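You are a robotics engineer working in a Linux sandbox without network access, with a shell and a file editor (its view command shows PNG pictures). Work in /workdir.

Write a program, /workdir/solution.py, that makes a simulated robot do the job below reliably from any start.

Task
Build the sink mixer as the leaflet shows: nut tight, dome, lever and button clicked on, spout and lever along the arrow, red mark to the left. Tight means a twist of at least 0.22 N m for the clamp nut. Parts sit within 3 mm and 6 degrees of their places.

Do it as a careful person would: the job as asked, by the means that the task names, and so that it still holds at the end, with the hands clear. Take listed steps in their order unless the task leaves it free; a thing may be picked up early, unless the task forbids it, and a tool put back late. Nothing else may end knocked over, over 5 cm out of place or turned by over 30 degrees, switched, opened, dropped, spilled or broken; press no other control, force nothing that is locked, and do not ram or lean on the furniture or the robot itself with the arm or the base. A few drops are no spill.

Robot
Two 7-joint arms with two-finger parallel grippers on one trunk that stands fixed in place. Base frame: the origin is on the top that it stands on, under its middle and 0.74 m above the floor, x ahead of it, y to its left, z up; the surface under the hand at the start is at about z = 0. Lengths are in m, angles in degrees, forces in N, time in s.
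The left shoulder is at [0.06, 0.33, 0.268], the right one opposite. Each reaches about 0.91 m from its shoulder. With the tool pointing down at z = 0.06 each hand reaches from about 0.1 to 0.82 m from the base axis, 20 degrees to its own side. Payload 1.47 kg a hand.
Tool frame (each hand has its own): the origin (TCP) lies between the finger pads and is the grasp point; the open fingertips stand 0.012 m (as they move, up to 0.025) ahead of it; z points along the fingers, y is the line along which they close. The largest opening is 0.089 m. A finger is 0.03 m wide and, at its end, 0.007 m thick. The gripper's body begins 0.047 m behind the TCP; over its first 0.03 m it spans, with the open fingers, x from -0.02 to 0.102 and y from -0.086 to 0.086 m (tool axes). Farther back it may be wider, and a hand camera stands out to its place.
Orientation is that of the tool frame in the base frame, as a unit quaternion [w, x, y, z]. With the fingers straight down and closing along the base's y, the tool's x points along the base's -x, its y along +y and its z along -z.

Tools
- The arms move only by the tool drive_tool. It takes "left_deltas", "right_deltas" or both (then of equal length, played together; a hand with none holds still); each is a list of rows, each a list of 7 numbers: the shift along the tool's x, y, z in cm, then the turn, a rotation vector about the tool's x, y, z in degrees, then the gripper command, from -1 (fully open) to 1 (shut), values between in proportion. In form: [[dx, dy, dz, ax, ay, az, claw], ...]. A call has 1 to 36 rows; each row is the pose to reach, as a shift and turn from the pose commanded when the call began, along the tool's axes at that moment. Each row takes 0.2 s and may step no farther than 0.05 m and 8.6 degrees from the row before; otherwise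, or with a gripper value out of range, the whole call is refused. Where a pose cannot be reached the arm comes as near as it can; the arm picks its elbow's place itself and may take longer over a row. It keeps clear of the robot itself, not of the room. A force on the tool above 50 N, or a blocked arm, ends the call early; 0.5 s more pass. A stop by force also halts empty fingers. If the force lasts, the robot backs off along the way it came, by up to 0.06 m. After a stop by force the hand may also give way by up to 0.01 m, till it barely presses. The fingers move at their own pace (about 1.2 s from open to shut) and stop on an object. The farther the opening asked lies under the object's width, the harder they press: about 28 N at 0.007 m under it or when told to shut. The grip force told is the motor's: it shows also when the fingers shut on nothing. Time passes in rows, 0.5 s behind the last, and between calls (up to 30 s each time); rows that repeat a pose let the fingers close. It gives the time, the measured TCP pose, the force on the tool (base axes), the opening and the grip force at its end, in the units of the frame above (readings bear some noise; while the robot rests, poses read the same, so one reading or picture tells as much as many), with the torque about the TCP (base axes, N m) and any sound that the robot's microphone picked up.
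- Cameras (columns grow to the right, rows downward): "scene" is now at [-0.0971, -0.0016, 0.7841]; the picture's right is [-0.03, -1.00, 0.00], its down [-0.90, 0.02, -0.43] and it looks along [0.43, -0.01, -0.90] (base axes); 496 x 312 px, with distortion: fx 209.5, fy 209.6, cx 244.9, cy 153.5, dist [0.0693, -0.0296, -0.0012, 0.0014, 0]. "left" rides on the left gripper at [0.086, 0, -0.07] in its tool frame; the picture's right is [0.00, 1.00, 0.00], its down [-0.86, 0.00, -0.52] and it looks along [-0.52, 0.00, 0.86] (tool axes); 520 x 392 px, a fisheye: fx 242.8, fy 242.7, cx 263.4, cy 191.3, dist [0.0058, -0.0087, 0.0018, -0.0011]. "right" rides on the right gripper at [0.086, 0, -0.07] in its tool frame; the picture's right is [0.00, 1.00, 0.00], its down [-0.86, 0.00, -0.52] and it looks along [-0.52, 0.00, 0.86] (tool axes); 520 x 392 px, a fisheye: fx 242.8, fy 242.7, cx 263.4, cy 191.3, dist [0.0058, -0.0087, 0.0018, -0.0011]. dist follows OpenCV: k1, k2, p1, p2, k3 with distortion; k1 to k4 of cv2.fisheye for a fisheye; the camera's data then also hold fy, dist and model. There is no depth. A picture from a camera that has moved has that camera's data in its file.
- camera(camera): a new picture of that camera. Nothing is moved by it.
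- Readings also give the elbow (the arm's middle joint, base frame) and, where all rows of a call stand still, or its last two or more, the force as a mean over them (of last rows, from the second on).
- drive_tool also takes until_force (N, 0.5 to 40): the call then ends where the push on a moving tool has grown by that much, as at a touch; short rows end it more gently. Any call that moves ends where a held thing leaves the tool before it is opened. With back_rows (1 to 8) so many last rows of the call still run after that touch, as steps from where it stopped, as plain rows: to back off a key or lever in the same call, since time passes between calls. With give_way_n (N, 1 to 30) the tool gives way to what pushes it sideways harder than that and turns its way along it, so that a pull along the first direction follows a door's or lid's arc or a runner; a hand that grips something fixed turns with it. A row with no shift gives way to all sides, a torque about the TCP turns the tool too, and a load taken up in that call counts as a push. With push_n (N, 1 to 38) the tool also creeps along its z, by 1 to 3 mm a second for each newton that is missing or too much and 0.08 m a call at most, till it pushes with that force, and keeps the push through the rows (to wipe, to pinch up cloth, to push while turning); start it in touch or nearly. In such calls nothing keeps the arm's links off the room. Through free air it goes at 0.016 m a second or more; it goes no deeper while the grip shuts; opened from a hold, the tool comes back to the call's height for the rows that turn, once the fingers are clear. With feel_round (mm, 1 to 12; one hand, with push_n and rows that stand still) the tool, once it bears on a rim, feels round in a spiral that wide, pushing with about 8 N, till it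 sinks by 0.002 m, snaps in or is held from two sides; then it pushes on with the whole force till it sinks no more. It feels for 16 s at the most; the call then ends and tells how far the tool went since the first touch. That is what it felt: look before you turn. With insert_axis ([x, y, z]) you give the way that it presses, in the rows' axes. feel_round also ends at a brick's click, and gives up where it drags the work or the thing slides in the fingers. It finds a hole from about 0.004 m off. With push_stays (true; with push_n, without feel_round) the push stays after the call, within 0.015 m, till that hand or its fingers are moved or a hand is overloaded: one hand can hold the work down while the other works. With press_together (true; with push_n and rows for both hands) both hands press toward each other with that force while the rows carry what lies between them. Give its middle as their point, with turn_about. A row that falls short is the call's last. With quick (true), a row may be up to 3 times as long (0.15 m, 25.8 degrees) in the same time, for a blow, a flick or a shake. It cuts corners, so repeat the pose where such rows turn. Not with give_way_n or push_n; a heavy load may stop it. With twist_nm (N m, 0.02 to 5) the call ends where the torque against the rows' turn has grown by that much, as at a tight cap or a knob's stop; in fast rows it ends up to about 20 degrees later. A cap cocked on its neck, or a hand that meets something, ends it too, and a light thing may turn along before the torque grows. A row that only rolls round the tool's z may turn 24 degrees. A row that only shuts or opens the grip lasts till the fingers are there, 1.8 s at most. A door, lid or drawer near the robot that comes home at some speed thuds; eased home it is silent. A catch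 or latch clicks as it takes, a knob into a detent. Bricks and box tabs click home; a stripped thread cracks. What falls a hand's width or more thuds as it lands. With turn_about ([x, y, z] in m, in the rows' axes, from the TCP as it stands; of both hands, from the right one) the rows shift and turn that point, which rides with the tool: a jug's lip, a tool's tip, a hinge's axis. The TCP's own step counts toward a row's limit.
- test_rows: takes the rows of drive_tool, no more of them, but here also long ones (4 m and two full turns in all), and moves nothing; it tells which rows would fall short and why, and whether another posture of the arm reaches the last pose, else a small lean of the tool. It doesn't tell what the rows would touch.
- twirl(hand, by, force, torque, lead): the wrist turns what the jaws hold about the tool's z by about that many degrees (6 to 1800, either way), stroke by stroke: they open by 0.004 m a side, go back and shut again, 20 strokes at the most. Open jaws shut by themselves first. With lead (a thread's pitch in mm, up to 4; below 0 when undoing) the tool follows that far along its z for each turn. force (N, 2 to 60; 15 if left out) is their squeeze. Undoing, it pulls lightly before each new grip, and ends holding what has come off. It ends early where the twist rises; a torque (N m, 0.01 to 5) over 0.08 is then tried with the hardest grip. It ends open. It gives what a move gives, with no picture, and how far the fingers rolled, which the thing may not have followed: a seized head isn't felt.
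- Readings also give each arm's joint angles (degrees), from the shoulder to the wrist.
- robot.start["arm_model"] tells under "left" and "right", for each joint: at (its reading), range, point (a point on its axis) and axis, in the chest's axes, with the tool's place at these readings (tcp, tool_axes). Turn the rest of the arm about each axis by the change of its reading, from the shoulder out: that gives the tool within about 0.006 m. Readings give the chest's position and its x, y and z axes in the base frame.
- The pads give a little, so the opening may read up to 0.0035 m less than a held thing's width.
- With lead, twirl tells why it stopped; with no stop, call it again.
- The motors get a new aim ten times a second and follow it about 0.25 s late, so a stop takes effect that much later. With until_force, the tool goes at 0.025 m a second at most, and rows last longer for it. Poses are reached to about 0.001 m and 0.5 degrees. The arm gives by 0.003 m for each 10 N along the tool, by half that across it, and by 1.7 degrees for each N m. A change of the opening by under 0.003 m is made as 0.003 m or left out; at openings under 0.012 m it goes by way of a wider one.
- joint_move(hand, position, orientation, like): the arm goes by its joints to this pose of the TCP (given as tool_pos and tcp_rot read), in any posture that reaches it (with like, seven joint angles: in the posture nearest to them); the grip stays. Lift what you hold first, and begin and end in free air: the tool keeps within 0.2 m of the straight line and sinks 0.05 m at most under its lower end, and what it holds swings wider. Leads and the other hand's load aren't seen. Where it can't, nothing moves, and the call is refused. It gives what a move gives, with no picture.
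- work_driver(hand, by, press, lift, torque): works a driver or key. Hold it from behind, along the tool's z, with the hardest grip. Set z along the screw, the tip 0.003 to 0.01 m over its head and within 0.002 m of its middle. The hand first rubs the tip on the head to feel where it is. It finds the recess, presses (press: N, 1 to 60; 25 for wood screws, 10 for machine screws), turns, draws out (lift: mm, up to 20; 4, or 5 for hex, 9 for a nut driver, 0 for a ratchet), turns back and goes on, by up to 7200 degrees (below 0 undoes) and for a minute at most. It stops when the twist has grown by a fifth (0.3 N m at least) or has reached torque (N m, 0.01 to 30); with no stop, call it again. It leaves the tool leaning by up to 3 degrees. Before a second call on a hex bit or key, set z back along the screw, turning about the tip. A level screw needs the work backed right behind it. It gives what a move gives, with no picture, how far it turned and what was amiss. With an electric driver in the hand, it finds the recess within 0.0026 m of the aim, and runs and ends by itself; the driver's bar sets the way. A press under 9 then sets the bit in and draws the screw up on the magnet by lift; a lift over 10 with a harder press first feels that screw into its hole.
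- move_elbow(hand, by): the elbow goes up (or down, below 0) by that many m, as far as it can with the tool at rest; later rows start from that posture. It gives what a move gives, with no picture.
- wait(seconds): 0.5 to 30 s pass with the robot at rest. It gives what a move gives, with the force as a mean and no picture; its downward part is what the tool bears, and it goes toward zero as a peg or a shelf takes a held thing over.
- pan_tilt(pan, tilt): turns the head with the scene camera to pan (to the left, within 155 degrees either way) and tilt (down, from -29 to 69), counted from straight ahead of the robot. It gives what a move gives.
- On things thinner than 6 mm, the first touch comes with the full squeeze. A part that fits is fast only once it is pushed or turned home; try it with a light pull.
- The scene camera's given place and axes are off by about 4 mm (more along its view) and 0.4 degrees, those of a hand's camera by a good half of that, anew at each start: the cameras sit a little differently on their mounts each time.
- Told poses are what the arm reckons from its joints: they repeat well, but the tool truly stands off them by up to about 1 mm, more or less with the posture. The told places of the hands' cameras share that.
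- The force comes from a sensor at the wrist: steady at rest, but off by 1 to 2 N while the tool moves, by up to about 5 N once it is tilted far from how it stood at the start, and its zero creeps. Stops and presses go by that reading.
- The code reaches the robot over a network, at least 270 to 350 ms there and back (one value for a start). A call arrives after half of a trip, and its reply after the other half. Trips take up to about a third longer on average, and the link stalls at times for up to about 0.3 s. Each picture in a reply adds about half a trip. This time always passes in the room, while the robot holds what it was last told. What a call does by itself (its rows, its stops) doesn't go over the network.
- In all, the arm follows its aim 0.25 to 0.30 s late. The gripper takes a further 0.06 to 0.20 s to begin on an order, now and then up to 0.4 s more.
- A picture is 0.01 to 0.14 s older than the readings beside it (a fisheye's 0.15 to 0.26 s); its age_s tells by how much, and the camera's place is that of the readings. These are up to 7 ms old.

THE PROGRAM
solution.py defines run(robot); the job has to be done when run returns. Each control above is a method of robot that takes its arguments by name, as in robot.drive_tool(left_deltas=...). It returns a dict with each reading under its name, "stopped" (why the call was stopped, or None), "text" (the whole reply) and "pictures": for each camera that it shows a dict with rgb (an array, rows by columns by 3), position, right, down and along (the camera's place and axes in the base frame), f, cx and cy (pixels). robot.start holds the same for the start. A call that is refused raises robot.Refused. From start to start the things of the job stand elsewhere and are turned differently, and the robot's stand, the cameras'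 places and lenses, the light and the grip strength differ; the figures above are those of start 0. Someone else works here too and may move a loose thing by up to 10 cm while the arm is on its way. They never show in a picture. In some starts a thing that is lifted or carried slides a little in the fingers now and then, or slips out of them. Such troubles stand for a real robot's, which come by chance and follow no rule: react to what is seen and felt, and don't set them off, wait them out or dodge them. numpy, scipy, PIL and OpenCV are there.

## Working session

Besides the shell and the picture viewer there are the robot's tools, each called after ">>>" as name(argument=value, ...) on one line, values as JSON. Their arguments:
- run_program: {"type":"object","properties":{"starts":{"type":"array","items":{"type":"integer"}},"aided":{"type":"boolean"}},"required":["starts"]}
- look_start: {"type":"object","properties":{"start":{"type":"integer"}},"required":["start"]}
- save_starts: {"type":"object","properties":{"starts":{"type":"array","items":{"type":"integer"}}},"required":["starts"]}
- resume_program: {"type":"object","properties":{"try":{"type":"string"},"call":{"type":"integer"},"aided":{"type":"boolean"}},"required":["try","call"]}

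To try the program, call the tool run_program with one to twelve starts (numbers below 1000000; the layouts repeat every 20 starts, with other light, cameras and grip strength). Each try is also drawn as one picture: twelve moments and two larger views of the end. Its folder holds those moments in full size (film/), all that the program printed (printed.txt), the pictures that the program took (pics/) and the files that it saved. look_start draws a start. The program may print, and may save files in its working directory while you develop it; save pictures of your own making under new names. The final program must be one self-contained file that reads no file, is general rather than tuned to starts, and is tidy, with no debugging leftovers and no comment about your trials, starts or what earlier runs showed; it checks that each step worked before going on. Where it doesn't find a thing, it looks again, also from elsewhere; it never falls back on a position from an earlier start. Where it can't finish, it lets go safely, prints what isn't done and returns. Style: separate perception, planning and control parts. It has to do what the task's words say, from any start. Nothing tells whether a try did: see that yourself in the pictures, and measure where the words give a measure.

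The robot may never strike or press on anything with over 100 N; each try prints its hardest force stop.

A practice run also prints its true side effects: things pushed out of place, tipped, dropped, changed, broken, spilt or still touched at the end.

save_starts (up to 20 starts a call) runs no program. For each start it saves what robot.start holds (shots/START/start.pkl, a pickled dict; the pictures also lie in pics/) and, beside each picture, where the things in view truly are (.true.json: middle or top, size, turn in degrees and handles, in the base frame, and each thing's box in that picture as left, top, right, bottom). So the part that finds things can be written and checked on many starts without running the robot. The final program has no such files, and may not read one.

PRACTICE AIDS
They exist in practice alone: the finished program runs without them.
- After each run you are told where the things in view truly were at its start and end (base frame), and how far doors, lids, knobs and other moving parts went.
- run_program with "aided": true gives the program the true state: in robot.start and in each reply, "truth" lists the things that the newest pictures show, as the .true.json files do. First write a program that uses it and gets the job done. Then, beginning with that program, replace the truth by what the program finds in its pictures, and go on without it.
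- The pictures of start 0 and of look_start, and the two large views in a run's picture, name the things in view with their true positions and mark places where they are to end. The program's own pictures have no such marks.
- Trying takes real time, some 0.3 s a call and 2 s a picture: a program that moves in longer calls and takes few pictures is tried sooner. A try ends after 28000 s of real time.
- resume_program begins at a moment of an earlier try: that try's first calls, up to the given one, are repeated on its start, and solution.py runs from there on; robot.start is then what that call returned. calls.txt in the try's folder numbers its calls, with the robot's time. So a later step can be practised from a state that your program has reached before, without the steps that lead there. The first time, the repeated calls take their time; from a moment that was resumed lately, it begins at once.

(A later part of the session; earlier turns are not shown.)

```bash
cd /workdir; cat src/a_head.py src/b_geometry.py
```

```text
"""Builds the sink mixer of the leaflet with two arms and their hand cameras.

Geometry     poses, simple solids, and the models of the parts and of the hand
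Perception   finds and measures those models in the hand cameras' pictures
Planning     arm postures, grasps and paths
Control      moves that are checked by force, sound and sight
The job      the leaflet's steps, one after the other

Poses are 4 x 4 matrices in the base frame. Lengths are in metres, angles in degrees;
only the models are written in millimetres.
"""
from contextlib import suppress
from dataclasses import dataclass, field, replace
from functools import cache, cached_property
from itertools import product

import cv2
import numpy as np
from scipy.spatial.distance import cdist
from scipy.spatial.transform import Rotation

MM = 0.001
HANDS = ("left", "right")


class Trouble(Exception):
    """A step did not go as it should."""


class Refusal(Trouble):
    """The robot refused a call."""


class Lost(Trouble):
    """A part is no longer where it should be; place is where it was last."""

    def __init__(self, message, place):
        super().__init__(message)
        self.place = place


# ======================================================================================
# Geometry
# ======================================================================================

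def spin(axis, degrees):
    """The rotation matrix about a named axis; for an array of angles, a stack of them."""
    angle = np.radians(np.asarray(degrees, float))
    i, j = {"x": (1, 2), "y": (2, 0), "z": (0, 1)}[axis]
    matrix = np.zeros(angle.shape + (3, 3))
    matrix[..., 3 - i - j, 3 - i - j] = 1
    matrix[..., i, i] = matrix[..., j, j] = np.cos(angle)
    matrix[..., j, i], matrix[..., i, j] = np.sin(angle), -np.sin(angle)
    return matrix


def make_pose(position=(0, 0, 0), axes=np.eye(3)):
    pose = np.eye(4)
    pose[:3, :3], pose[:3, 3] = axes, position
    return pose


def nudge(change):
    """The pose for a shift in millimetres followed by a rotation vector in degrees."""
    change = np.asarray(change, float)
    return make_pose(change[:3] * MM, cv2.Rodrigues(np.radians(change[3:]))[0])


def offset(pose, other):
    """The change, as nudge takes it, that leads from one pose to the other."""
    step = invert(pose) @ other
    return np.r_[step[:3, 3] / MM, Rotation.from_matrix(step[:3, :3]).as_rotvec(degrees=True)]


def invert(pose):
    return make_pose(-pose[:3, :3].T @ pose[:3, 3], pose[:3, :3].T)


def apply(pose, points):
    """The points in the pose's parent frame; for a stack of poses, a stack of them."""
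    shift = pose[:3, 3] if pose.ndim == 2 else pose[:, None, :3, 3]
    return points @ np.swapaxes(pose[..., :3, :3], -1, -2) + shift


def shifted(pose, shift):
    return make_pose(shift) @ pose


def raised(pose, height):
    return shifted(pose, (0, 0, height))


def turned(pose, degrees):
    """The pose turned about the vertical through its origin."""
    return make_pose(pose[:3, 3], spin("z", degrees) @ pose[:3, :3])


def heading(vector):
    return float(np.degrees(np.arctan2(vector[1], vector[0])))


def tilt(pose):
    return float(np.degrees(np.arccos(np.clip(pose[2, 2], -1, 1))))


def wrap(degrees):
    return (np.asarray(degrees) + 180) % 360 - 180


def norm(vectors):
    return np.linalg.norm(vectors, axis=-1)


def unit(vector):
    return vector / norm(vector)


def ramp(value, low, high):
    return np.clip((value - low) / (high - low), 0, 1)


def spread(low, high, step):
    """Evenly spaced values between two ends, about a step apart."""
    count = max(1, round((high - low) / step))
    return low + (np.arange(count) + 0.5) * (high - low) / count


def line(start, end, step):
    """Rows of a point and the line's direction."""
    length = norm(end - start)
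    way = (end - start) / length
    return np.array([[*(start + way * s), *way] for s in spread(0, length, step)])


def circle(radius, height, step):
    """Rows of a point and the circle's direction there."""
    angle = spread(0, 2 * np.pi, min(step / radius, 0.4))
    cos, sin, zero = np.cos(angle), np.sin(angle), 0 * angle
    return np.c_[radius * cos, radius * sin, zero + height, -sin, cos, zero]


def passage(normals, limits, starts, ways):
    """Between which fractions of their ways rays run behind all the given planes."""
    speed = ways @ normals.T + 1e-12
    reach = (limits - starts @ normals.T) / speed
    return np.where(speed < 0, reach, 0).max(1).clip(0), np.where(speed > 0, reach, 1).min(1).clip(None, 1)


class Prism:
    """An upright prism over a convex outline whose corners run anticlockwise."""

    def __init__(self, paint, corners, bottom, top):
        self.paint, self.bottom, self.top = paint, bottom * MM, top * MM
        self.corners = np.array(corners, float) * MM
        sides = np.roll(self.corners, -1, 0) - self.corners
        outward = np.c_[sides[:, 1], -sides[:, 0]] / norm(sides)[:, None]
        self.normals = np.r_[np.c_[outward, 0 * outward[:, 0]], [[0, 0, 1], [0, 0, -1]]]
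        self.limits = np.r_[(outward * self.corners).sum(1), self.top, -self.bottom]

    def distance(self, points):
        return (points @ self.normals.T - self.limits).max(1)

    def blocks(self, starts, ways):
        enter, leave = passage(self.normals, self.limits - 0.2 * MM, starts, ways)
        return enter < leave

    def edges(self, eye, step):
        low, high = (np.c_[self.corners, np.full(len(self.corners), z)] for z in (self.bottom, self.top))
        pairs = list(zip(high, np.roll(high, -1, 0)))
        if self.top - self.bottom > MM:
            pairs += [*zip(low, np.roll(low, -1, 0)), *zip(low, high)]
        return np.concatenate([line(a, b, step) for a, b in pairs])

    def skin(self, step):
        """Rows of a point on the surface and the outward direction there."""
        (x0, y0), (x1, y1) = self.corners.min(0), self.corners.max(0)
        cap = np.array([[x, y, self.top] for x in spread(x0, x1, step) for y in spread(y0, y1, step)])
        cap = cap[self.distance(cap) < 1e-6]
        faces = [(cap, (0, 0, 1)), (cap - (0, 0, self.top - self.bottom), (0, 0, -1))]
        for a, b, normal in zip(self.corners, np.roll(self.corners, -1, 0), self.normals):
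            faces += [(line(np.r_[a, z], np.r_[b, z], step)[:, :3], normal)
                      for z in spread(self.bottom, self.top, step)]
        return np.concatenate([np.c_[points, np.tile(normal, (len(points), 1))] for points, normal in faces])


def box(paint, x0, x1, y0, y1, bottom, top):
    return Prism(paint, [(x0, y0), (x1, y0), (x1, y1), (x0, y1)], bottom, top)


def fan(paint, radius, angles, bottom, top):
    angles = np.radians(angles)
    return Prism(paint, radius * np.c_[np.cos(angles), np.sin(angles)], bottom, top)


class Tube:
    """An upright tube; with an inner radius of zero, a rod. A rough one is only roughly round outside."""

    def __init__(self, paint, inner, outer, bottom, top, x=0, rough=False):
        self.paint, self.centre, self.rough = paint, np.array([x, 0, 0]) * MM, rough
        self.inner, self.outer, self.bottom, self.top = inner * MM, outer * MM, bottom * MM, top * MM

    def distance(self, points):
        radius, z = norm((points - self.centre)[:, :2]), points[:, 2]
        bore = self.inner - radius if self.inner else radius - self.outer
        return np.max([radius - self.outer, bore, z - self.top, self.bottom - z], 0)

    def blocks(self, starts, ways):
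        slab = np.array([[0, 0, 1.0], [0, 0, -1.0]]), np.array([self.top, -self.bottom]) - 0.2 * MM
        enter, leave = passage(*slab, starts, ways)
        start, way = (starts - self.centre)[:, :2], ways[:, :2]
        nearest = np.clip(-(start * way).sum(1) / ((way * way).sum(1) + 1e-12), enter, leave)
        near, first, last = (norm(start + way * t[:, None]) for t in (nearest, enter, leave))
        return (enter < leave) & (near < self.outer - 0.2 * MM) & (np.maximum(first, last) > self.inner + 0.2 * MM)

    def edges(self, eye, step):
        radii = [self.inner] if self.rough else [self.inner, self.outer]
        rows = [circle(r, z, step) for r in radii if r for z in (self.bottom, self.top)]
        towards = (eye - self.centre)[:2]
        if self.top - self.bottom > 4 * MM and norm(towards) > self.outer and not self.rough:
            half = np.degrees(np.arccos(self.outer / norm(towards)))
            for angle in heading(towards) + np.array([half, -half]):
                foot = spin("z", angle)[:, 0] * self.outer
                rows.append(line(foot + (0, 0, self.bottom), foot + (0, 0, self.top), step))
        return np.concatenate(rows) + np.r_[self.centre, 0, 0, 0]

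    def skin(self, step):
        rows = []
        for r in spread(self.inner, self.outer, step):
            for z, up in ((self.top, 1), (self.bottom, -1)):
                rows.append(circle(r, z, step) * (1, 1, 1, 0, 0, 0) + (0, 0, 0, 0, 0, up))
        for z in spread(self.bottom, self.top, step):
            points = circle(self.outer, z, step)[:, :3]
            rows.append(np.c_[points, points * (1, 1, 0) / self.outer])
        return np.concatenate(rows) + np.r_[self.centre, 0, 0, 0]


@dataclass(eq=False)
class Model:
    """A rigid thing made of solids; step is the spacing of the samples taken on it."""
    name: str
    solids: list
    step: float = 2.5 * MM
    round: bool = False

    def distance(self, points):
        return np.min([solid.distance(points) for solid in self.solids], 0)

    def edges(self, eye):
        """Creases and outlines, without the seams between solids of one paint."""
        rows = []
        for solid in self.solids:
            edges = solid.edges(eye, self.step)
            for other in self.solids:
                if other is not solid and other.paint == solid.paint:
                    edges = edges[other.distance(edges[:, :3]) > 0.1 * MM]
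            rows.append(edges)
        return np.concatenate(rows)

    @cached_property
    def skin(self):
        """Surface points, their outward directions and their paints."""
        rows = [solid.skin(1.5 * self.step) for solid in self.solids]
        paints = np.concatenate([[solid.paint] * len(r) for solid, r in zip(self.solids, rows)])
        rows = np.concatenate(rows)
        outside = self.distance(rows[:, :3] + 0.1 * MM * rows[:, 3:]) > 0
        return rows[outside, :3], rows[outside, 3:], paints[outside]

    @cached_property
    def points(self):
        return np.r_[self.skin[0], self.edges(np.zeros(3))[:, :3]]


@dataclass(eq=False)
class Thing:
    """A model at a pose."""
    model: Model
    pose: np.ndarray

    @property
    def position(self):
        return self.pose[:3, 3]

    @property
    def points(self):
        return apply(self.pose, self.model.points)

    @property
    def middle(self):
        return self.points.mean(0)

    def gap(self, others):
        """The distance to the nearest of the other things; below zero, how deep it is in one."""
        return min(other.distance(self.points).min() for other in others)

    def distance(self, points):
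        return self.model.distance(apply(invert(self.pose), points))

    def hides(self, points, eye):
        back = invert(self.pose)
        starts = apply(back, points)
        ways = apply(back, eye) - starts
        return np.any([solid.blocks(starts, ways) for solid in self.model.solids], 0)


# Each model stands on its z = 0 and has the arrow's direction, once built in, as its x.
BODY = Model("body", [
    box("plate", -69.5, 99.7, -99.6, 99.6, 0.5, 28.7),
    box("cream", 37.5, 71, -5, 5, 29.5, 30),
    Prism("cream", [(71, -14.6), (95, 0), (71, 14.6)], 29.5, 30),
    Tube("chrome", 0, 24, 29.5, 82.2),
    Tube("brass", 0, 20.35, 82.2, 116),
    Tube("brass", 17.8, 20.35, 116, 145)], step=4 * MM)
PLATE_TABS = Model("tabs", [box("chrome", 1, 29, y, y + 18, 0, 6) for y in (100, -118)])
RING_REST = Model("ring rest", [box("wood", -90, 90, -35, 35, 0, 10), box("wood", -70, 70, -20, 20, 10, 13)])
LEAFLET = Model("leaflet", [Prism("white", [(0, 0), (193, 0), (193, 265)], -210, 210)], step=6 * MM)
LEAFLET_FOOT = Model("leaflet foot", [box("white", 0, 12, -210, 210, 0, 6)], step=4 * MM)
BASE_RING = Model("base ring", [Tube("chrome", 24.3, 29, 0, 7.5), Tube("chrome", 24.3, 27.1, 7.5, 9.9)], round=True)
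SLIP_RING = Model("slip ring", [Tube("white", 21.1, 25.05, 0, 5)], round=True)
SPOUT = Model("spout", [
    Tube("chrome", 21.15, 25.05, 0, 42),
    box("chrome", 22, 172, -11.7, 11.7, 22, 37.7),
    Tube("chrome", 0, 9.5, 0, 22, x=158)], step=3 * MM)
CARTRIDGE = Model("cartridge", [
    Tube("blue", 0, 17.2, 0.8, 32.4),
    Tube("white", 0, 11.9, 32.4, 54),
    box("brass", -4.7, 4.7, -4.7, 4.7, 54, 66),
    box("red", 17, 20.2, -2.7, 2.7, 24.7, 32.4)], step=2 * MM)
NUT = Model("nut", [
    Tube("brass", 20.8, 24.85, 0.2, 12),
    Tube("brass", 12.45, 21, 11.7, 22, rough=True)], round=True)
DOME = Model("dome", [
    Tube("chrome", 22, 24.6, 0.6, 12.7),
    Tube("chrome", 12.6, 21, 11.4, 17, rough=True)], round=True)
LEVER = Model("lever", [
    Tube("chrome", 0, 22, 0, 20.5),
    Tube("chrome", 9.2, 22, 20.5, 26.2),
    box("chrome", 20, 104, -8.1, 8.1, 18, 25.4)])
BUTTON = Model("button", [
    Tube("black", 0, 7.7, 0.8, 15.2),
    fan("red", 7, np.linspace(180, 360, 19), 15.2, 16),
    fan("blue", 7, np.linspace(0, 180, 19), 15.2, 16)], step=1.2 * MM)


def fingertip(opening):
    """How far the fingertips stand ahead of the TCP; they swing on parallel links."""
    return float(np.sqrt(0.055 ** 2 - (opening / 2 - 0.0089) ** 2) - 0.0298)


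def finger_solids(opening):
    """Pads, their backs and their links, in the tool frame."""
    gap, tip = opening / 2 / MM, fingertip(opening) / MM
    sizes = [(15, gap, gap + 7, tip - 45, tip), (15, gap, gap + 11, tip - 45, tip - 17),
             (17, gap + 2, gap + 21, -60, tip - 42), (18, gap + 2, gap + 40, -60, tip - 55)]
    return [box("black", -x, x, *sorted((side * y0, side * y1)), z0, z1)
            for x, y0, y1, z0, z1 in sizes for side in (1, -1)]


@cache
def hand_model(opening):
    """Fingers, palm, gripper body, wrist and camera, in the tool frame."""
    return Model("hand", finger_solids(opening) + [
        box("white", -21, 21, -50, 50, -77, -46.5), box("white", -32, 32, -52, 52, -170, -77),
        Tube("white", 0, 50, -300, -150), box("black", 20, 103, -18, 18, -97, -54)], step=10 * MM)


ROBOT_FIXTURES = [
    Thing(Model("arm base", [Tube("white", 0, 66, 0, 330)], step=8 * MM), make_pose((0.06, y, 0))) for y in (0.33, -0.33)
] + [Thing(Model("post", [Tube("black", 0, 60, 0, 60), box("black", -50, 82, -32, 32, 88, 112),
                          Tube("black", 0, 35, 60, 400)], step=5 * MM), np.eye(4))]


@dataclass(frozen=True)
class Hold:
    """A place where an upright part can be held."""
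    width: float            # between the pads
    tips: float             # height of the fingertips on the part
    along: float = 0.0      # how far out on its arm; there the pads have to lie along the arm
    cost: float = 0.0


@dataclass(frozen=True)
class Pinch:
    """A place where a fallen part can be held, which leaves room for the other hand's hold."""
    width: float
    height: float           # of the pads' middle on the part
    along: float = 0.0
    across: tuple = None    # the line along which the pads close, unless it is any diameter


@dataclass(frozen=True, eq=False)
class Part:
    """One step of the leaflet. Heights are those of the part's underside above the table."""
    model: Model
    holds: tuple
    seat: float             # where it comes to rest on the mixer
    home: float             # where it ends once it is fastened
    pinches: tuple = ()
    falls: tuple = ()       # other ways in which it can lie: a roll about x, then a pitch about y
    facing: float = None    # the hand's heading, from the part's, that shows the camera most
    slides: bool = False    # it slides down the column by itself
    press: float = None     # the opening of the fingertips that click it home


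PARTS = (
    Part(BASE_RING, (Hold(0.058, 0.001),), 0.030, 0.030, (Pinch(0.058, 0.003),), ((180, 0),), slides=True),
    Part(SLIP_RING, (Hold(0.050, 0.001),), 0.0853, 0.0853, slides=True),
    Part(SPOUT, (Hold(0.024, 0.016, along=0.06),), 0.0903, 0.0903,
         (Pinch(0.024, 0.03, 0.105, (0, 1, 0)), Pinch(0.016, 0.03, 0.105, (0, 0, 1))),
         ((180, 1.5), (90, 4.4), (-90, 4.4)), facing=0),
    Part(SLIP_RING, (Hold(0.050, 0.001),), 0.1325, 0.1325, slides=True),
    Part(CARTRIDGE, (Hold(0.0244, 0.037),), 0.116, 0.116, (Pinch(0.035, 0.009),), ((0, -90),), facing=180),
    Part(NUT, (Hold(0.050, 0.003),), 0.145, 0.139, (Pinch(0.050, 0.006),), ((180, 0), (0, -90))),
    Part(DOME, (Hold(0.050, 0.001),), 0.1523, 0.151, (Pinch(0.050, 0.005),), ((180, 0),), press=0.028),
    Part(LEVER, (Hold(0.044, 0.005), Hold(0.016, 0.009, along=0.043, cost=8)), 0.170, 0.169,
         (Pinch(0.016, 0.022, 0.06, (0, 1, 0)), Pinch(0.008, 0.022, 0.06, (0, 0, 1))),
         ((180, 0), (90, 7.7), (-90, 7.7)), facing=0, press=0.026),
    Part(BUTTON, (Hold(0.016, 0.009),), 0.1905, 0.189, (Pinch(0.016, -0.001), Pinch(0.016, -0.009)),
         ((180, 0), (0, -90)), press=0.0))
```

```bash
cd /workdir; sed -n 1,330p src/c_perception.py
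```

```text
# ======================================================================================
# Perception
# ======================================================================================

HOUSING_ROWS = 322, 378  # the gripper's white housing may show from the first row on and fills the second
LENS_RADIUS = 250        # pixels of the fisheye's image circle that are used
PAINTS = ("chrome", "white", "plate", "cream", "brass", "blue", "red", "black")


def camera_pose(picture):
    axes = np.column_stack([picture["right"], picture["down"], picture["along"]])
    return make_pose(picture["position"], Rotation.from_matrix(axes).as_matrix())


@dataclass(eq=False)
class Camera:
    """How a hand camera sits: as told in the tool frame, and its measured departure from that."""
    mount: np.ndarray
    error: np.ndarray = field(default_factory=lambda: np.zeros(6))


def paint_maps(colour):
    """How much each pixel of a white-balanced picture looks like each of the PAINTS."""
    red, green, blue = np.moveaxis(np.log(colour + 0.03), -1, 0)
    cool, light = blue - red, colour.mean(-1)
    grey = ramp(cool, -0.28, -0.1) * ramp(cool, 0.5, 0.3)
    return np.stack([grey * ramp(light, 0.25, 0.45), grey * ramp(light, 0.5, 0.8),
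                     grey * ramp(light, 0.8, 0.6), ramp(light, 0.7, 1.0), ramp(green - blue, 0.4, 0.65),
                     ramp(cool, 0.2, 0.5), ramp(red - green, 0.25, 0.5), grey * ramp(light, 0.55, 0.35)], -1)


def gradients(colour):
    """How hue and lightness change along the picture's rows and down its columns, against the light there."""
    red, green, blue = np.moveaxis(cv2.GaussianBlur(colour, (0, 0), 0.6), -1, 0)
    channels = np.stack([1.5 * (blue - red), 1.5 * (red - green), green], -1)
    window = cv2.getStructuringElement(cv2.MORPH_ELLIPSE, (7, 7))
    light = (cv2.dilate(green, window) + cv2.erode(green, window))[..., None] / 2 + 0.25
    return [cv2.Sobel(channels, cv2.CV_32F, *order, scale=1 / 8) / light for order in ((1, 0), (0, 1))]


def lookup(image, pixels):
    flat = pixels.reshape(-1, pixels.shape[-2], 2).astype(np.float32)
    return cv2.remap(image, flat, None, cv2.INTER_LINEAR).reshape(pixels.shape[:-1] + image.shape[2:])


class View:
    """One picture of a hand camera, with the fingers that stand in it."""

    def __init__(self, picture, camera, tcp, opening):
        self.camera = camera
        self.picture, self.opening = picture, opening  # dev
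        self.tool = make_pose(tcp, (camera_pose(picture) @ invert(camera.mount))[:3, :3])
        self.fingers = Thing(Model("fingers", finger_solids(opening)), self.tool)
        self.focal = np.array([picture["f"], picture["fy"]])
        self.centre = np.array([picture["cx"], picture["cy"]])
        self.distortion = np.r_[1, picture["dist"]][::-1]
        rgb = np.asarray(picture["rgb"], np.float32)
        white = np.median(rgb[HOUSING_ROWS[1]:, 220:300], (0, 1))
        self.colour = rgb / (170 * white / white.mean())
        self.paints = (255 * paint_maps(self.colour)).astype(np.uint8)
        self.gradients = gradients(self.colour)

    @property
    def pose(self):
        return self.tool @ self.camera.mount @ nudge(self.camera.error)

    @property
    def eye(self):
        return self.pose[:3, 3]

    def stress_changes(self, earlier):
        """Fades the paints wherever the picture is like an earlier one from the same place."""
        table = np.c_[list(product(spread(0, 0.7, 0.05), spread(-0.6, 0.6, 0.05))), np.zeros(14 * 24)]
        table = table[self.sees(table, ())]
        drift = cv2.estimateAffine2D(earlier.project(table), self.project(table))[0]
        now, then = (np.log(cv2.GaussianBlur(view.colour, (0, 0), 0.8) + 0.05) for view in (self, earlier))
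        change = now - cv2.warpAffine(then, drift, now.shape[1::-1])
        change -= np.median(lookup(change, self.project(table)), 0)
        change = abs(change[..., 1]) + 2 * abs(change[..., 2] - change[..., 0])
        self.paints = (self.paints * (0.3 + 0.7 * ramp(change, 0.15, 0.35))[..., None]).astype(np.uint8)
        return change  # dev

    def project(self, points):
        seen = apply(invert(self.pose), points)
        radius = norm(seen[..., :2]) + 1e-12
        angle = np.arctan2(radius, seen[..., 2])
        scale = angle * np.polyval(self.distortion, angle ** 2) / radius
        return self.centre + self.focal * seen[..., :2] * scale[..., None]

    def sees(self, points, things):
        pixels = self.project(points)
        seen = (norm(pixels - self.centre) < LENS_RADIUS) & (pixels[:, 1] > 4) & (pixels[:, 1] < HOUSING_ROWS[0])
        for thing in (self.fingers, *things):
            seen[seen] = ~thing.hides(points[seen], self.eye)
        return seen

    def edges(self, thing, others):
        """The thing's visible edge samples in its own frame: rows of a point and a direction."""
        edges = thing.model.edges(apply(invert(thing.pose), self.eye))
        return edges[self.sees(apply(thing.pose, edges[:, :3]), (thing, *others))]

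    def trace(self, pose, edges):
        """Where edge samples fall in the picture, and the direction across them there."""
        pixels = self.project(apply(pose, edges[:, :3]))
        along = self.project(apply(pose, edges[:, :3] + 0.1 * MM * edges[:, 3:])) - pixels
        return pixels, along[..., ::-1] * (-1, 1) / norm(along)[..., None]

    def contrast(self, pixels, across):
        """How much of an edge there is at the pixels that runs square to the given directions."""
        dx, dy = (lookup(image, pixels) for image in self.gradients)
        cos, sin = across[..., :1], across[..., 1:]
        return (norm(dx * cos + dy * sin) - norm(dy * cos - dx * sin)).clip(0)

    def nearest_edges(self, pose, edges, reach):
        """For each edge sample the likeliest edge within so many pixels: place, direction across, weight."""
        pixels, across = self.trace(pose, edges)
        steps = np.linspace(-reach, reach, 25)
        profile = self.contrast(pixels[:, None] + steps[:, None] * across[:, None], across[:, None])
        before, middle, after = profile[:, :-2], profile[:, 1:-1], profile[:, 2:]
        peaks = (middle > before) & (middle >= after)
        merit = peaks * clarity(middle) * np.exp(-(steps[1:-1] / reach) ** 2)
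        best = merit.argmax(1)
        return pixels + steps[best + 1, None] * across, across, merit.max(1)


def clarity(contrast):
    """From 0 for grain and noise to 1 for a plain edge."""
    return contrast ** 2 / (contrast ** 2 + 0.04 ** 2)


def edge_support(views, thing, others=()):
    """The share of the thing's visible edges that the pictures show, nearer pictures counting more."""
    shown = total = 1e-9
    for view in views:
        edges = view.edges(thing, others)
        if len(edges):
            weight = norm(view.eye - thing.position) ** -2
            shown += weight * view.nearest_edges(thing.pose, edges, 1.2)[2].sum()
            total += weight * len(edges)
    return shown / total if total > 1 else 0.0


def paint_evidence(views, thing, others):
    """How well the thing's visible paints show in the pictures, each paint counting the same."""
    points, _, paints = thing.model.skin
    points, total = apply(thing.pose, points), 0
    for view in views:
        seen = view.sees(points, (thing, *others))
        shown = lookup(view.paints, view.project(points)) / 255
        for paint in set(paints):
            total += ((shown[:, PAINTS.index(paint)] - 0.25) * seen)[paints == paint].mean()
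    return total


def turn_marks(views, thing, others):
    """A cartridge or button, turned about its axis so that its marks lie about where they show."""
    turns = [Thing(thing.model, thing.pose @ nudge((0, 0, 0, 0, 0, angle))) for angle in range(0, 360, 6)]
    marked = thing.model in (CARTRIDGE, BUTTON)
    return max(turns, key=lambda turn: paint_evidence(views, turn, others)) if marked else thing


def read_button(views, thing, others):
    """A button, turned about its axis so that its red and blue halves lie as they show, if they show plainly."""
    cap = np.array([(x, y, 16) for x, y in product(around(5.5, 0.5), repeat=2) if np.hypot(x, y) < 5.6]) * MM
    points = apply(thing.pose, cap)
    seen = np.concatenate([view.sees(points, (thing, *others)) for view in views])
    if thing.model is not BUTTON or seen.sum() < len(cap) / 2:
        return thing
    colours = np.log(np.concatenate([lookup(view.colour, view.project(points)) for view in views])[seen] + 0.03)
    cap = np.tile(cap, (len(views), 1))[seen]

    def match(angle, shift):
        sides = np.tanh((cap @ spin("z", angle)[:, 1] / MM - shift) / 0.8)
        return np.corrcoef(sides, colours[:, 2] - colours[:, 0])[0, 1], angle

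    _, rough = max(match(angle, 0) for angle in range(0, 360, 10))
    merit, angle = max(match(rough + angle, shift) for angle, shift in product(around(10, 0.5), around(1, 0.5)))
    LOG("button", round(merit, 2), wrap(angle))
    return Thing(BUTTON, thing.pose @ nudge((0, 0, 0, 0, 0, angle))) if merit > 0.93 else thing


def best_edges(views, thing, ranges, others=(), frame=None):
    """The thing, nudged by that mix of six ranges (in the frame, else its own) whose edges show best."""
    frame = thing.pose if frame is None else frame
    poses = frame @ np.array([nudge(change) for change in product(*ranges)]) @ invert(frame) @ thing.pose
    score = np.zeros(len(poses))
    for view in views:
        edges = view.edges(thing, others)
        if len(edges):
            score += clarity(view.contrast(*view.trace(poses, edges))).sum(1) / norm(view.eye - thing.position) ** 2
    return Thing(thing.model, poses[score.argmax()]) if score.any() else thing


def around(reach, step):
    count = round(reach / step)
    return np.arange(-count, count + 1) * step


def fit_edges(views, thing, leeway, others=(), frame=None, camera=None, reaches=(4, 3, 2, 2, 1.5, 1.5)):
    """The thing, moved till its edges lie on those in the pictures.

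    leeway tells how far it may be off in each of the six ways of nudge, in the given frame or
    else its own. If a camera is given, how that sits is measured along with it.
    """
    frame = thing.pose if frame is None else frame
    leeway = np.r_[leeway, (3, 3, 4, 0.3, 0.3, 0.3) if camera else (0,) * 6]
    free = np.flatnonzero(leeway)
    change = np.r_[np.zeros(6), camera.error if camera else np.zeros(6)]

    def moved(change):
        if camera:
            camera.error = change[6:]
        return Thing(thing.model, frame @ nudge(change[:6]) @ invert(frame) @ thing.pose)

    def misses(change):
        pose = moved(change).pose
        return np.concatenate([((view.project(apply(pose, edges[:, :3])) - found) * across).sum(1)
                               for view, edges, found, across, _ in matches])

    visible = [(view, edges) for view in views if len(edges := view.edges(thing, others))]
    for reach in reaches if visible else ():
        matches = [(view, edges, *view.nearest_edges(moved(change).pose, edges, reach)) for view, edges in visible]
        miss = misses(change)
        slopes = np.column_stack([(misses(change + 0.01 * np.eye(12)[i]) - miss) / 0.01 for i in free])
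        merit, step = np.concatenate([match[-1] for match in matches]), np.zeros(len(free))
        for _ in range(5):
            weighted = slopes.T * merit / (1 + ((miss + slopes @ step) / (0.3 * reach)) ** 2)
            step = -np.linalg.solve(weighted @ slopes + np.diag(leeway[free] ** -2.0),
                                    weighted @ miss + change[free] / leeway[free] ** 2)
        change[free] += step
    return moved(change)


class Overview:
    """Pictures laid onto level planes, to search a stretch of the table for a model's paints."""
    COARSE = 5

    def __init__(self, views, low, high, cell, screens=()):
        self.views, self.cell, self.screens, self.levels = views, cell, screens, {}
        counts = np.ceil((np.asarray(high) - low) / cell / self.COARSE).astype(int)
        self.coarse = low + (np.moveaxis(np.indices(counts), 0, -1) + 0.5) * self.COARSE * cell
        self.grid = self.enlarged(self.coarse)

    def enlarged(self, image):
        return cv2.resize(image.astype(np.float32), None, fx=self.COARSE, fy=self.COARSE)

    def level(self, height):
        """The maps of all paints at about this height, as the nearest pictures show them."""
        index = round(height / self.cell)
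        if index not in self.levels:
            points = np.dstack([self.coarse, np.full(self.coarse.shape[:2], index * self.cell)])
            paints, total = 0, 1e-6
            for view in self.views:
                seen = view.sees(points.reshape(-1, 3), self.screens).reshape(points.shape[:2])
                weight = (self.enlarged(seen) > 0.99) * self.enlarged(norm(points - view.eye) ** -4)
                paints = paints + lookup(view.paints, self.enlarged(view.project(points))) * weight[..., None]
                total = total + weight
            self.levels[index] = np.ascontiguousarray(np.moveaxis(paints, -1, 0) / total, np.uint8)
        return self.levels[index]

    def scores(self, marks, margin):
        """For each cell, the weighted sum of the paints that lie at the marks round it."""
        points, paints, weights = marks
        rows, columns = np.array(self.grid.shape[:2]) - 2 * margin
        total = np.zeros((rows, columns), np.float32)
        cells = np.round(points[:, :2] / self.cell).astype(int) + margin
        for (i, j), height, paint, weight in zip(cells, points[:, 2], paints, weights):
            total += np.float32(weight / 255) * self.level(height)[paint, i:i + rows, j:j + columns]
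        return total

    def search(self, model, rest, headings=None, count=4):
        """The best places for a model that lies in the pose rest, turned any way: (score, thing) pairs."""
        points, paints, weights = stencil(model, rest)
        middle = np.r_[(points[:, :2].min(0) + points[:, :2].max(0)) / 2, 0]
        radius = norm((points - middle)[:, :2]).max()
        if headings is None:
            upright = model.round and abs(rest[2, 2]) > 0.99
            headings = [0] if upright else spread(0, 360, min(30, np.degrees(2.5 * self.cell / radius)))
        margin = int(radius / self.cell) + 1
        maps = np.array([self.scores(((points - middle) @ spin("z", angle).T, paints, weights), margin)
                         for angle in headings])
        best, found = maps.max(0), []
        for _ in range(count):
            i, j = np.unravel_index(best.argmax(), best.shape)
            place = make_pose(np.r_[self.grid[i + margin, j + margin], 0], spin("z", headings[maps[:, i, j].argmax()]))
            found.append((float(best[i, j]), Thing(model, place @ shifted(rest, -middle))))
            cv2.circle(best, (int(j), int(i)), int(0.02 / self.cell), -1, -1)
        return found


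def stencil(model, rest):
    """Marks for a lying model: its paints where it shows from above, and their lack just beside it."""
    points, normals, paints = model.skin
    points, footprint = apply(rest, points), apply(rest, model.points)[:, :2]
    shown = (normals @ rest[2, :3] > 0.5) & ~Thing(model, rest).hides(points, np.array([0, 0, 99.0]))
    random = np.random.default_rng(0)
    inner = random.permutation(np.flatnonzero(shown))[:120]
    points, paints = points[inner], np.array([PAINTS.index(paint) for paint in paints[inner]])
    beside = random.uniform(footprint.min(0) - 0.015, footprint.max(0) + 0.015, (4000, 2))
    gap = cdist(beside, footprint).min(1) - model.step
    beside = beside[(gap > 2 * MM) & (gap < 7 * MM)][:len(points)]
    heights = points[cdist(beside, points[:, :2]).argmin(1), 2]
    return (np.r_[points, np.c_[beside, heights]], np.r_[paints, paints[:len(beside)]],
            np.r_[np.full(len(points), 1 / len(points)), np.full(len(beside), -1 / len(beside))])


def nearest_views(views, thing, others, count=4):
    points = thing.points[::10]
    return sorted(views, key=lambda view: -view.sees(points, others).mean() / norm(view.eye - thing.position))[:count]


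def settle(views, thing, others):
    """A roughly known thing that lies on something level, measured closely."""
    views, level = nearest_views(views, thing, others), make_pose(thing.position)
    thing = best_edges(views, thing, (around(9, 1.5), around(9, 1.5), [0], [0], [0], [0]), others, level)
    thing = turn_marks(views, thing, others)
    thing = fit_edges(views, thing, (3, 3, 0, 0, 0, 0 if thing.model.round else 4), others, make_pose(thing.position))
    return read_button(views, thing, others)


def tumble(views, thing, others):
    """A roughly known thing that may lean on something, tried in all six ways till it fits the pictures."""
    views, random = nearest_views(views, thing, others), np.random.default_rng(0)
    points, _, paints = thing.model.skin
    middle, paints = make_pose(points.mean(0)), np.array([PAINTS.index(paint) for paint in paints])
    radii = np.sqrt(points.var(0).sum() - points.var(0))
    scatter = np.diag(np.r_[6, 6, 6, np.degrees(7 * MM / radii).clip(0, 25)] ** 2)
    for _ in range(10):
        changes = random.multivariate_normal(np.zeros(6), scatter, 200)
        poses = thing.pose @ middle @ np.array([nudge(change) for change in changes]) @ invert(middle)
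```

```bash
cd /workdir; sed -n 331,600p src/c_perception.py
```

```text
        score = -((apply(poses, points[::10])[..., 2].min(1) / (5 * MM)).clip(None, 0) ** 2) * 0.3
        for view in views:
            edges = random.permutation(view.edges(thing, others))[:100]
            some = random.permutation(len(points))[:200]
            some = some[view.sees(apply(thing.pose, points[some]), (thing, *others))]
            if len(edges) and len(some):
                shown = lookup(view.paints, view.project(apply(poses, points[some]))) / 255
                score += shown[:, np.arange(len(some)), paints[some]].mean(1)
                score += clarity(view.contrast(*view.trace(poses, edges))).mean(1)
        best = changes[np.argsort(-score)[:20]]
        thing = Thing(thing.model, thing.pose @ middle @ nudge(best.mean(0)) @ invert(middle))
        scatter = 0.3 * scatter + 0.7 * best.T @ best / len(best)
    return fit_edges(views, turn_marks(views, thing, others), (3, 3, 3, 5, 5, 0 if thing.model.round else 5), others)


def paint_share(views, thing, others):
    """The share of the thing's visible surface that has its own paint in the pictures."""
    points, _, paints = thing.model.skin
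    points, own = apply(thing.pose, points), (np.arange(len(points)), [PAINTS.index(paint) for paint in paints])
    shown = np.concatenate([lookup(view.paints, view.project(points))[own][view.sees(points, (thing, *others))]
                            for view in views])
    return shown.mean() / 255 if len(shown) else 0.0


def find_body(views):
    overview = Overview(views, np.array([-0.05, -0.55]), (0.85, 0.55), 6 * MM)
    score, body = overview.search(BODY, np.eye(4), count=1)[0]
    body = fit_edges(views, body, (10, 10, 0, 0, 0, 5), reaches=(20, 14, 10, 8, 5))
    return body if score > 0.5 else None


def calibrate(views, body):
    """Measures how the views' camera sits, and returns the body as that camera's arm reckons it."""
    body = fit_edges(views, body, (10, 10, 0, 0, 0, 5), reaches=(12, 8, 5))
    body = fit_edges(views, body, (10, 10, 0, 0, 0, 5), camera=views[0].camera, reaches=(6, 5, 4, 3, 2, 1.5, 1.5))
    return body if edge_support(views, body) > 0.35 else None


def find_leaflet(views, body):
    """The leaflet, which stands somewhere behind the body and faces the robot."""
    overview = Overview(views, body.position[:2] - (0.15, 0.6), body.position[:2] + (0.65, 0.6), 6 * MM, [body])
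    found = overview.search(LEAFLET_FOOT, np.eye(4), headings=around(24, 2), count=6)
    upright = make_pose(axes=spin("x", 90))
    fits = [fit_edges(views, Thing(LEAFLET, foot.pose @ upright), (15, 0, 15, 0, 3, 0), [body], reaches=(12, 8, 5, 3, 2))
            for _, foot in found]
    support, best = max((edge_support(views, fit, [body]), index) for index, fit in enumerate(fits))
    return fits[best] if support > 0.2 else None


def overlaps(thing, others):
    upper = thing.points[thing.points[:, 2] > thing.middle[2]]
    return any((other.distance(upper) < 3 * MM).mean() > 0.2 for other in others)


def find_part(overview, model, rests, known):
    """The best-fitting thing of this model that lies in one of the given ways, apart from known things."""
    found = [pair for rest in rests for pair in overview.search(model, rest, count=6)]
    found = [(score, thing) for score, thing in sorted(found, key=lambda pair: -pair[0])
             if score > 0.3 and not overlaps(thing, known)]
    best, merit = None, 0.2
    for score, thing in found[:4]:
        if score > 0.75 * found[0][0] or not best:
            thing = settle(overview.views, thing, known)
            support = edge_support(nearest_views(overview.views, thing, known), thing, known)
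            LOG("cand", model.name, round(score, 2), round(support, 2), thing.position * 1000, round(heading(thing.pose[:, 0]), 1))
            if support > 0.3 and score * support > merit:
                best, merit = thing, score * support
    return best


def find_again(views, thing, others):
    """The thing measured anew, if it still lies about where it did."""
    thing = settle(views, thing, others)
    support = edge_support(nearest_views(views, thing, others), thing, others)
    LOG("again", thing.model.name, round(support, 2))
    return thing if support > 0.2 else None


def find_rest(rings):
    """The wooden rest, where two slip rings still lie on it."""
    first, second = (ring.position for ring in rings)
    if min(first[2], second[2]) > 0.01 and norm(first - second) < 0.1:
        return Thing(RING_REST, make_pose((first + second) * (0.5, 0.5, 0), spin("z", heading(first - second))))


def measure_body(view, body, others):
    """The body as the arm reckons it in its present posture."""
    return fit_edges([view], body, (0.7, 0.7, 0.7, 0.1, 0.1, 0.1), others, make_pose(view.tool[:3, 3]),
                     reaches=(3, 2, 1.5, 1.5))


def measure_held(view, thing, others):
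    """Where a held thing is that was expected at its pose; it may have slid and swung between the pads."""
    pads = make_pose(thing.position, view.tool[:3, :3])
    twist = 0 if thing.model.round or thing.model is BUTTON else 3
    kept = fit_edges([view], thing, (2, 0.5, 0.25, 0.2, 0.3, twist), others, pads)
    slid = best_edges([view], thing, (around(15, 1), [0], around(15, 1.5), [0], around(15, 3), [0]), others, pads)
    slid = fit_edges([view], slid, (3, 0.5, 3, 0.2, 3, twist), others, make_pose(slid.position, view.tool[:3, :3]))
    supports = [edge_support([view], fit, others) for fit in (kept, slid)]
    LOG("held", thing.model.name, np.round(supports, 2), *(offset(pads, make_pose(f.position, f.pose[:3, :3] @ thing.pose[:3, :3].T @ pads[:3, :3])) for f in (kept, slid)))
    if max(supports) > 0.15:
        moved = supports[1] > 1.2 * supports[0] or norm(kept.position - thing.position) > 2 * MM
        return read_button([view], slid if moved else kept, others)


def measure_seated(views, thing, others, reach):
    """A part on the mixer, which may have stayed up to reach above its expected pose; None if it doesn't show."""
    twist = 0 if thing.model.round else 5
    kept = fit_edges(views, thing, (0.3, 0.3, 1, 0.5, 0.5, twist), others, reaches=(3, 2, 1.5, 1.5))
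    high = max((Thing(thing.model, raised(thing.pose, height)) for height in np.arange(0, reach, 2 * MM)),
               key=lambda candidate: edge_support(views, candidate, others))
    high = best_edges(views, high, (around(8, 2),) * 3 + (around(20, 10),) * 2 + ([0],), others)
    high = fit_edges(views, high, (2, 2, 2, 5, 5, twist), others)
    supports = [edge_support(views, fit, others) for fit in (kept, high)]
    LOG("seated", thing.model.name, np.round(supports, 2), offset(thing.pose, kept.pose), offset(thing.pose, high.pose))
    is_high = supports[1] > 1.25 * supports[0] and high.gap(others) > min(0, kept.gap(others)) - 2 * MM
    best = high if is_high else kept
    LOG("share", round(paint_share(views, best, others), 2), round(high.gap(others) * 1000, 1), round(kept.gap(others) * 1000, 1))
    if supports[int(is_high)] > 0.28 and paint_share(views, best, others) > 0.17:
        return read_button(views, best, others)


def measure_swing(views, spout, others):
    """The built-in spout, which may have been swung round from its expected pose."""
    spout = max((Thing(SPOUT, turned(spout.pose, angle)) for angle in around(60, 1.5)),
                key=lambda candidate: edge_support(views, candidate, others))
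    return fit_edges(views, spout, (0, 0, 0, 0, 0, 3), others)


def rests(part, levels, fallen=False):
    """The poses in which the part can lie on these levels."""
    falls = [spin("y", pitch) @ spin("x", roll) for roll, pitch in part.falls if fallen]
    ways = [np.eye(4)] + [make_pose((0, 0, -(part.model.points @ axes[2]).min()), axes) for axes in falls]
    return [raised(way, level) for level in levels for way in ways]


def upright_rests(part):
    """How a part is laid out: on the table, or a slip ring on its rest."""
    return rests(part, (0.018, 0) if part.model is SLIP_RING else (0,))


def could_lie(part, thing, others):
    """Whether a part could stay in this pose, flat on the table or leaning on something."""
    gap, lowest = thing.gap(others), thing.points[:, 2].min()
    flat = lowest < 3 * MM and any(abs(tilt(thing.pose) - tilt(rest)) < 6 for rest in rests(part, (0,), fallen=True))
    return gap > -4 * MM and lowest > -3 * MM and (flat or gap < 4 * MM)


def fit_fallen(views, part, guesses, others):
    """The fits that grow out of guesses at a fallen part: (merit, thing) pairs, the best first."""
    fits = []
    for guess in guesses:
        thing = tumble(views, guess, others)
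        near = nearest_views(views, thing, others)
        merit = edge_support(near, thing, others) ** 2 * paint_share(near, thing, others)
        LOG("fallen", part.model.name, np.round([merit, edge_support(near, thing, others)], 2), could_lie(part, thing, others), thing.middle * 1000, round(tilt(thing.pose)))
        if not overlaps(thing, others):
            fits.append((merit if could_lie(part, thing, others) else merit / 2, thing))
    return sorted(fits, key=lambda fit: -fit[0])


class Scene:
    """What is known of the table."""

    def __init__(self):
        self.bodies = {}        # for each arm, the mixer's body as that arm reckons it
        self.fixtures = list(ROBOT_FIXTURES)
        self.loose = {}         # the parts that are still to be built in
        self.built = {}         # the parts on the mixer, with their poses in the body's frame
        self.last_seen = {}     # where parts went missing

    def mixer(self, hand="left", without=None):
        body = self.bodies[hand]
        return [body] + [Thing(part.model, body.pose @ pose) for part, pose in self.built.items() if part is not without]

    def others(self, part, hand="left"):
        """Everything on the table but the part."""
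        loose = [thing for other, thing in self.loose.items() if other is not part]
        return self.mixer(hand, part) + self.fixtures + loose

    def top(self, without=None):
        """The height of the mixer's highest point."""
        return max(thing.points[:, 2].max() for thing in self.mixer(without=without))

    def mount(self, part, height, yaw=0):
        self.loose.pop(part, None)
        self.built[part] = make_pose((0, 0, height), spin("z", yaw))

    def overview(self, views):
        return Overview(views, np.array([-0.1, -0.75]), (0.85, 0.75), 3 * MM, self.mixer() + self.fixtures)

    def take_stock(self, views):
        """Finds the parts as they were laid out, the largest first."""
        overview = self.overview(views)
        for part in sorted(PARTS, key=lambda part: -len(part.model.points) * part.model.step ** 2):
            if thing := find_part(overview, part.model, upright_rests(part), self.others(part)):
                self.loose[part] = thing
        rings = [thing for thing in self.loose.values() if thing.model is SLIP_RING]
        if len(rings) == 2 and (rest := find_rest(rings)):
            self.fixtures.append(rest)

    def follow(self, part, view, hand):
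        """Measures a loose part anew from close by; tells whether it is still where it was."""
        before, others = self.loose.pop(part), self.others(part, hand)
        middle = before.points[:, :2].mean(0)
        reach = norm(before.points[:, :2] - middle).max() + 0.12
        overview = Overview([view], middle - reach, middle + reach, 2.5 * MM, self.mixer(hand))
        ways = [shifted(before.pose, before.position * (-1, -1, 0))] + upright_rests(part)[1:]
        found = filter(None, (find_again([view], before, others), find_part(overview, part.model, ways, others)))
        thing = max(found, key=lambda thing: edge_support([view], thing, others), default=None)
        SAVE("look " + part.model.name, view=view, thing=thing, before=before, others=others)
        if not thing:
            raise Lost(f"the {part.model.name} is no longer where it was seen", before.position)
        self.loose[part] = thing
        change = offset(before.pose, thing.pose)
        LOG("closely", part.model.name, change)
        return norm(change[:3]) < 6 and norm(change[3:]) < 12

    def track(self, views):
        """Sees which loose parts are still in their places, and looks for those that aren't."""
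        overview = self.overview(views)
        for part in [part for part, thing in self.loose.items() if not find_again(views, thing, self.others(part))]:
            LOG("moved", part.model.name)
            if thing := find_part(overview, part.model, upright_rests(part), self.others(part)):
                self.loose[part] = thing

    def suspects(self, part, views):
        """What could be a part that has fallen, the likeliest first."""
        overview, known, found = self.overview(views), self.others(part), []
        guesses = [(0.3 * norm(thing.position - self.last_seen.get(part, thing.position)) - score, thing)
                   for rest in rests(part, (0, 0.015, 0.03), fallen=True)
                   for score, thing in overview.search(part.model, rest, count=6)]
        guesses = [thing for _, thing in sorted(guesses, key=lambda pair: pair[0]) if not overlaps(thing, known)]
        for merit, thing in fit_fallen(views, part, guesses[:10], known):
            if merit > 0.03 and all(norm(thing.middle - other.middle) > 0.05 for other in found):
                found.append(thing)
        return found[:3]

    def confirm(self, part, suspect, views, hand):
        """Tells from close by whether the suspect is the part, and notes how it lies."""
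        middle = make_pose(part.model.points.mean(0))
        turns = [(0, 0), (90, 0), (180, 0), (-90, 0), (0, 90), (0, 180), (0, -90)]
        guesses = [Thing(part.model, suspect.pose @ middle @ nudge((0, 0, 0, *turn, 0)) @ invert(middle))
                   for turn in turns]
        fits = fit_fallen(views, part, guesses, self.others(part, hand))
        SAVE("confirm " + part.model.name, views=views, suspect=suspect, thing=fits[0][1] if fits else None, others=self.others(part, hand))
        if fits and fits[0][0] > 0.07:
            self.loose[part] = fits[0][1]
        return part in self.loose
```

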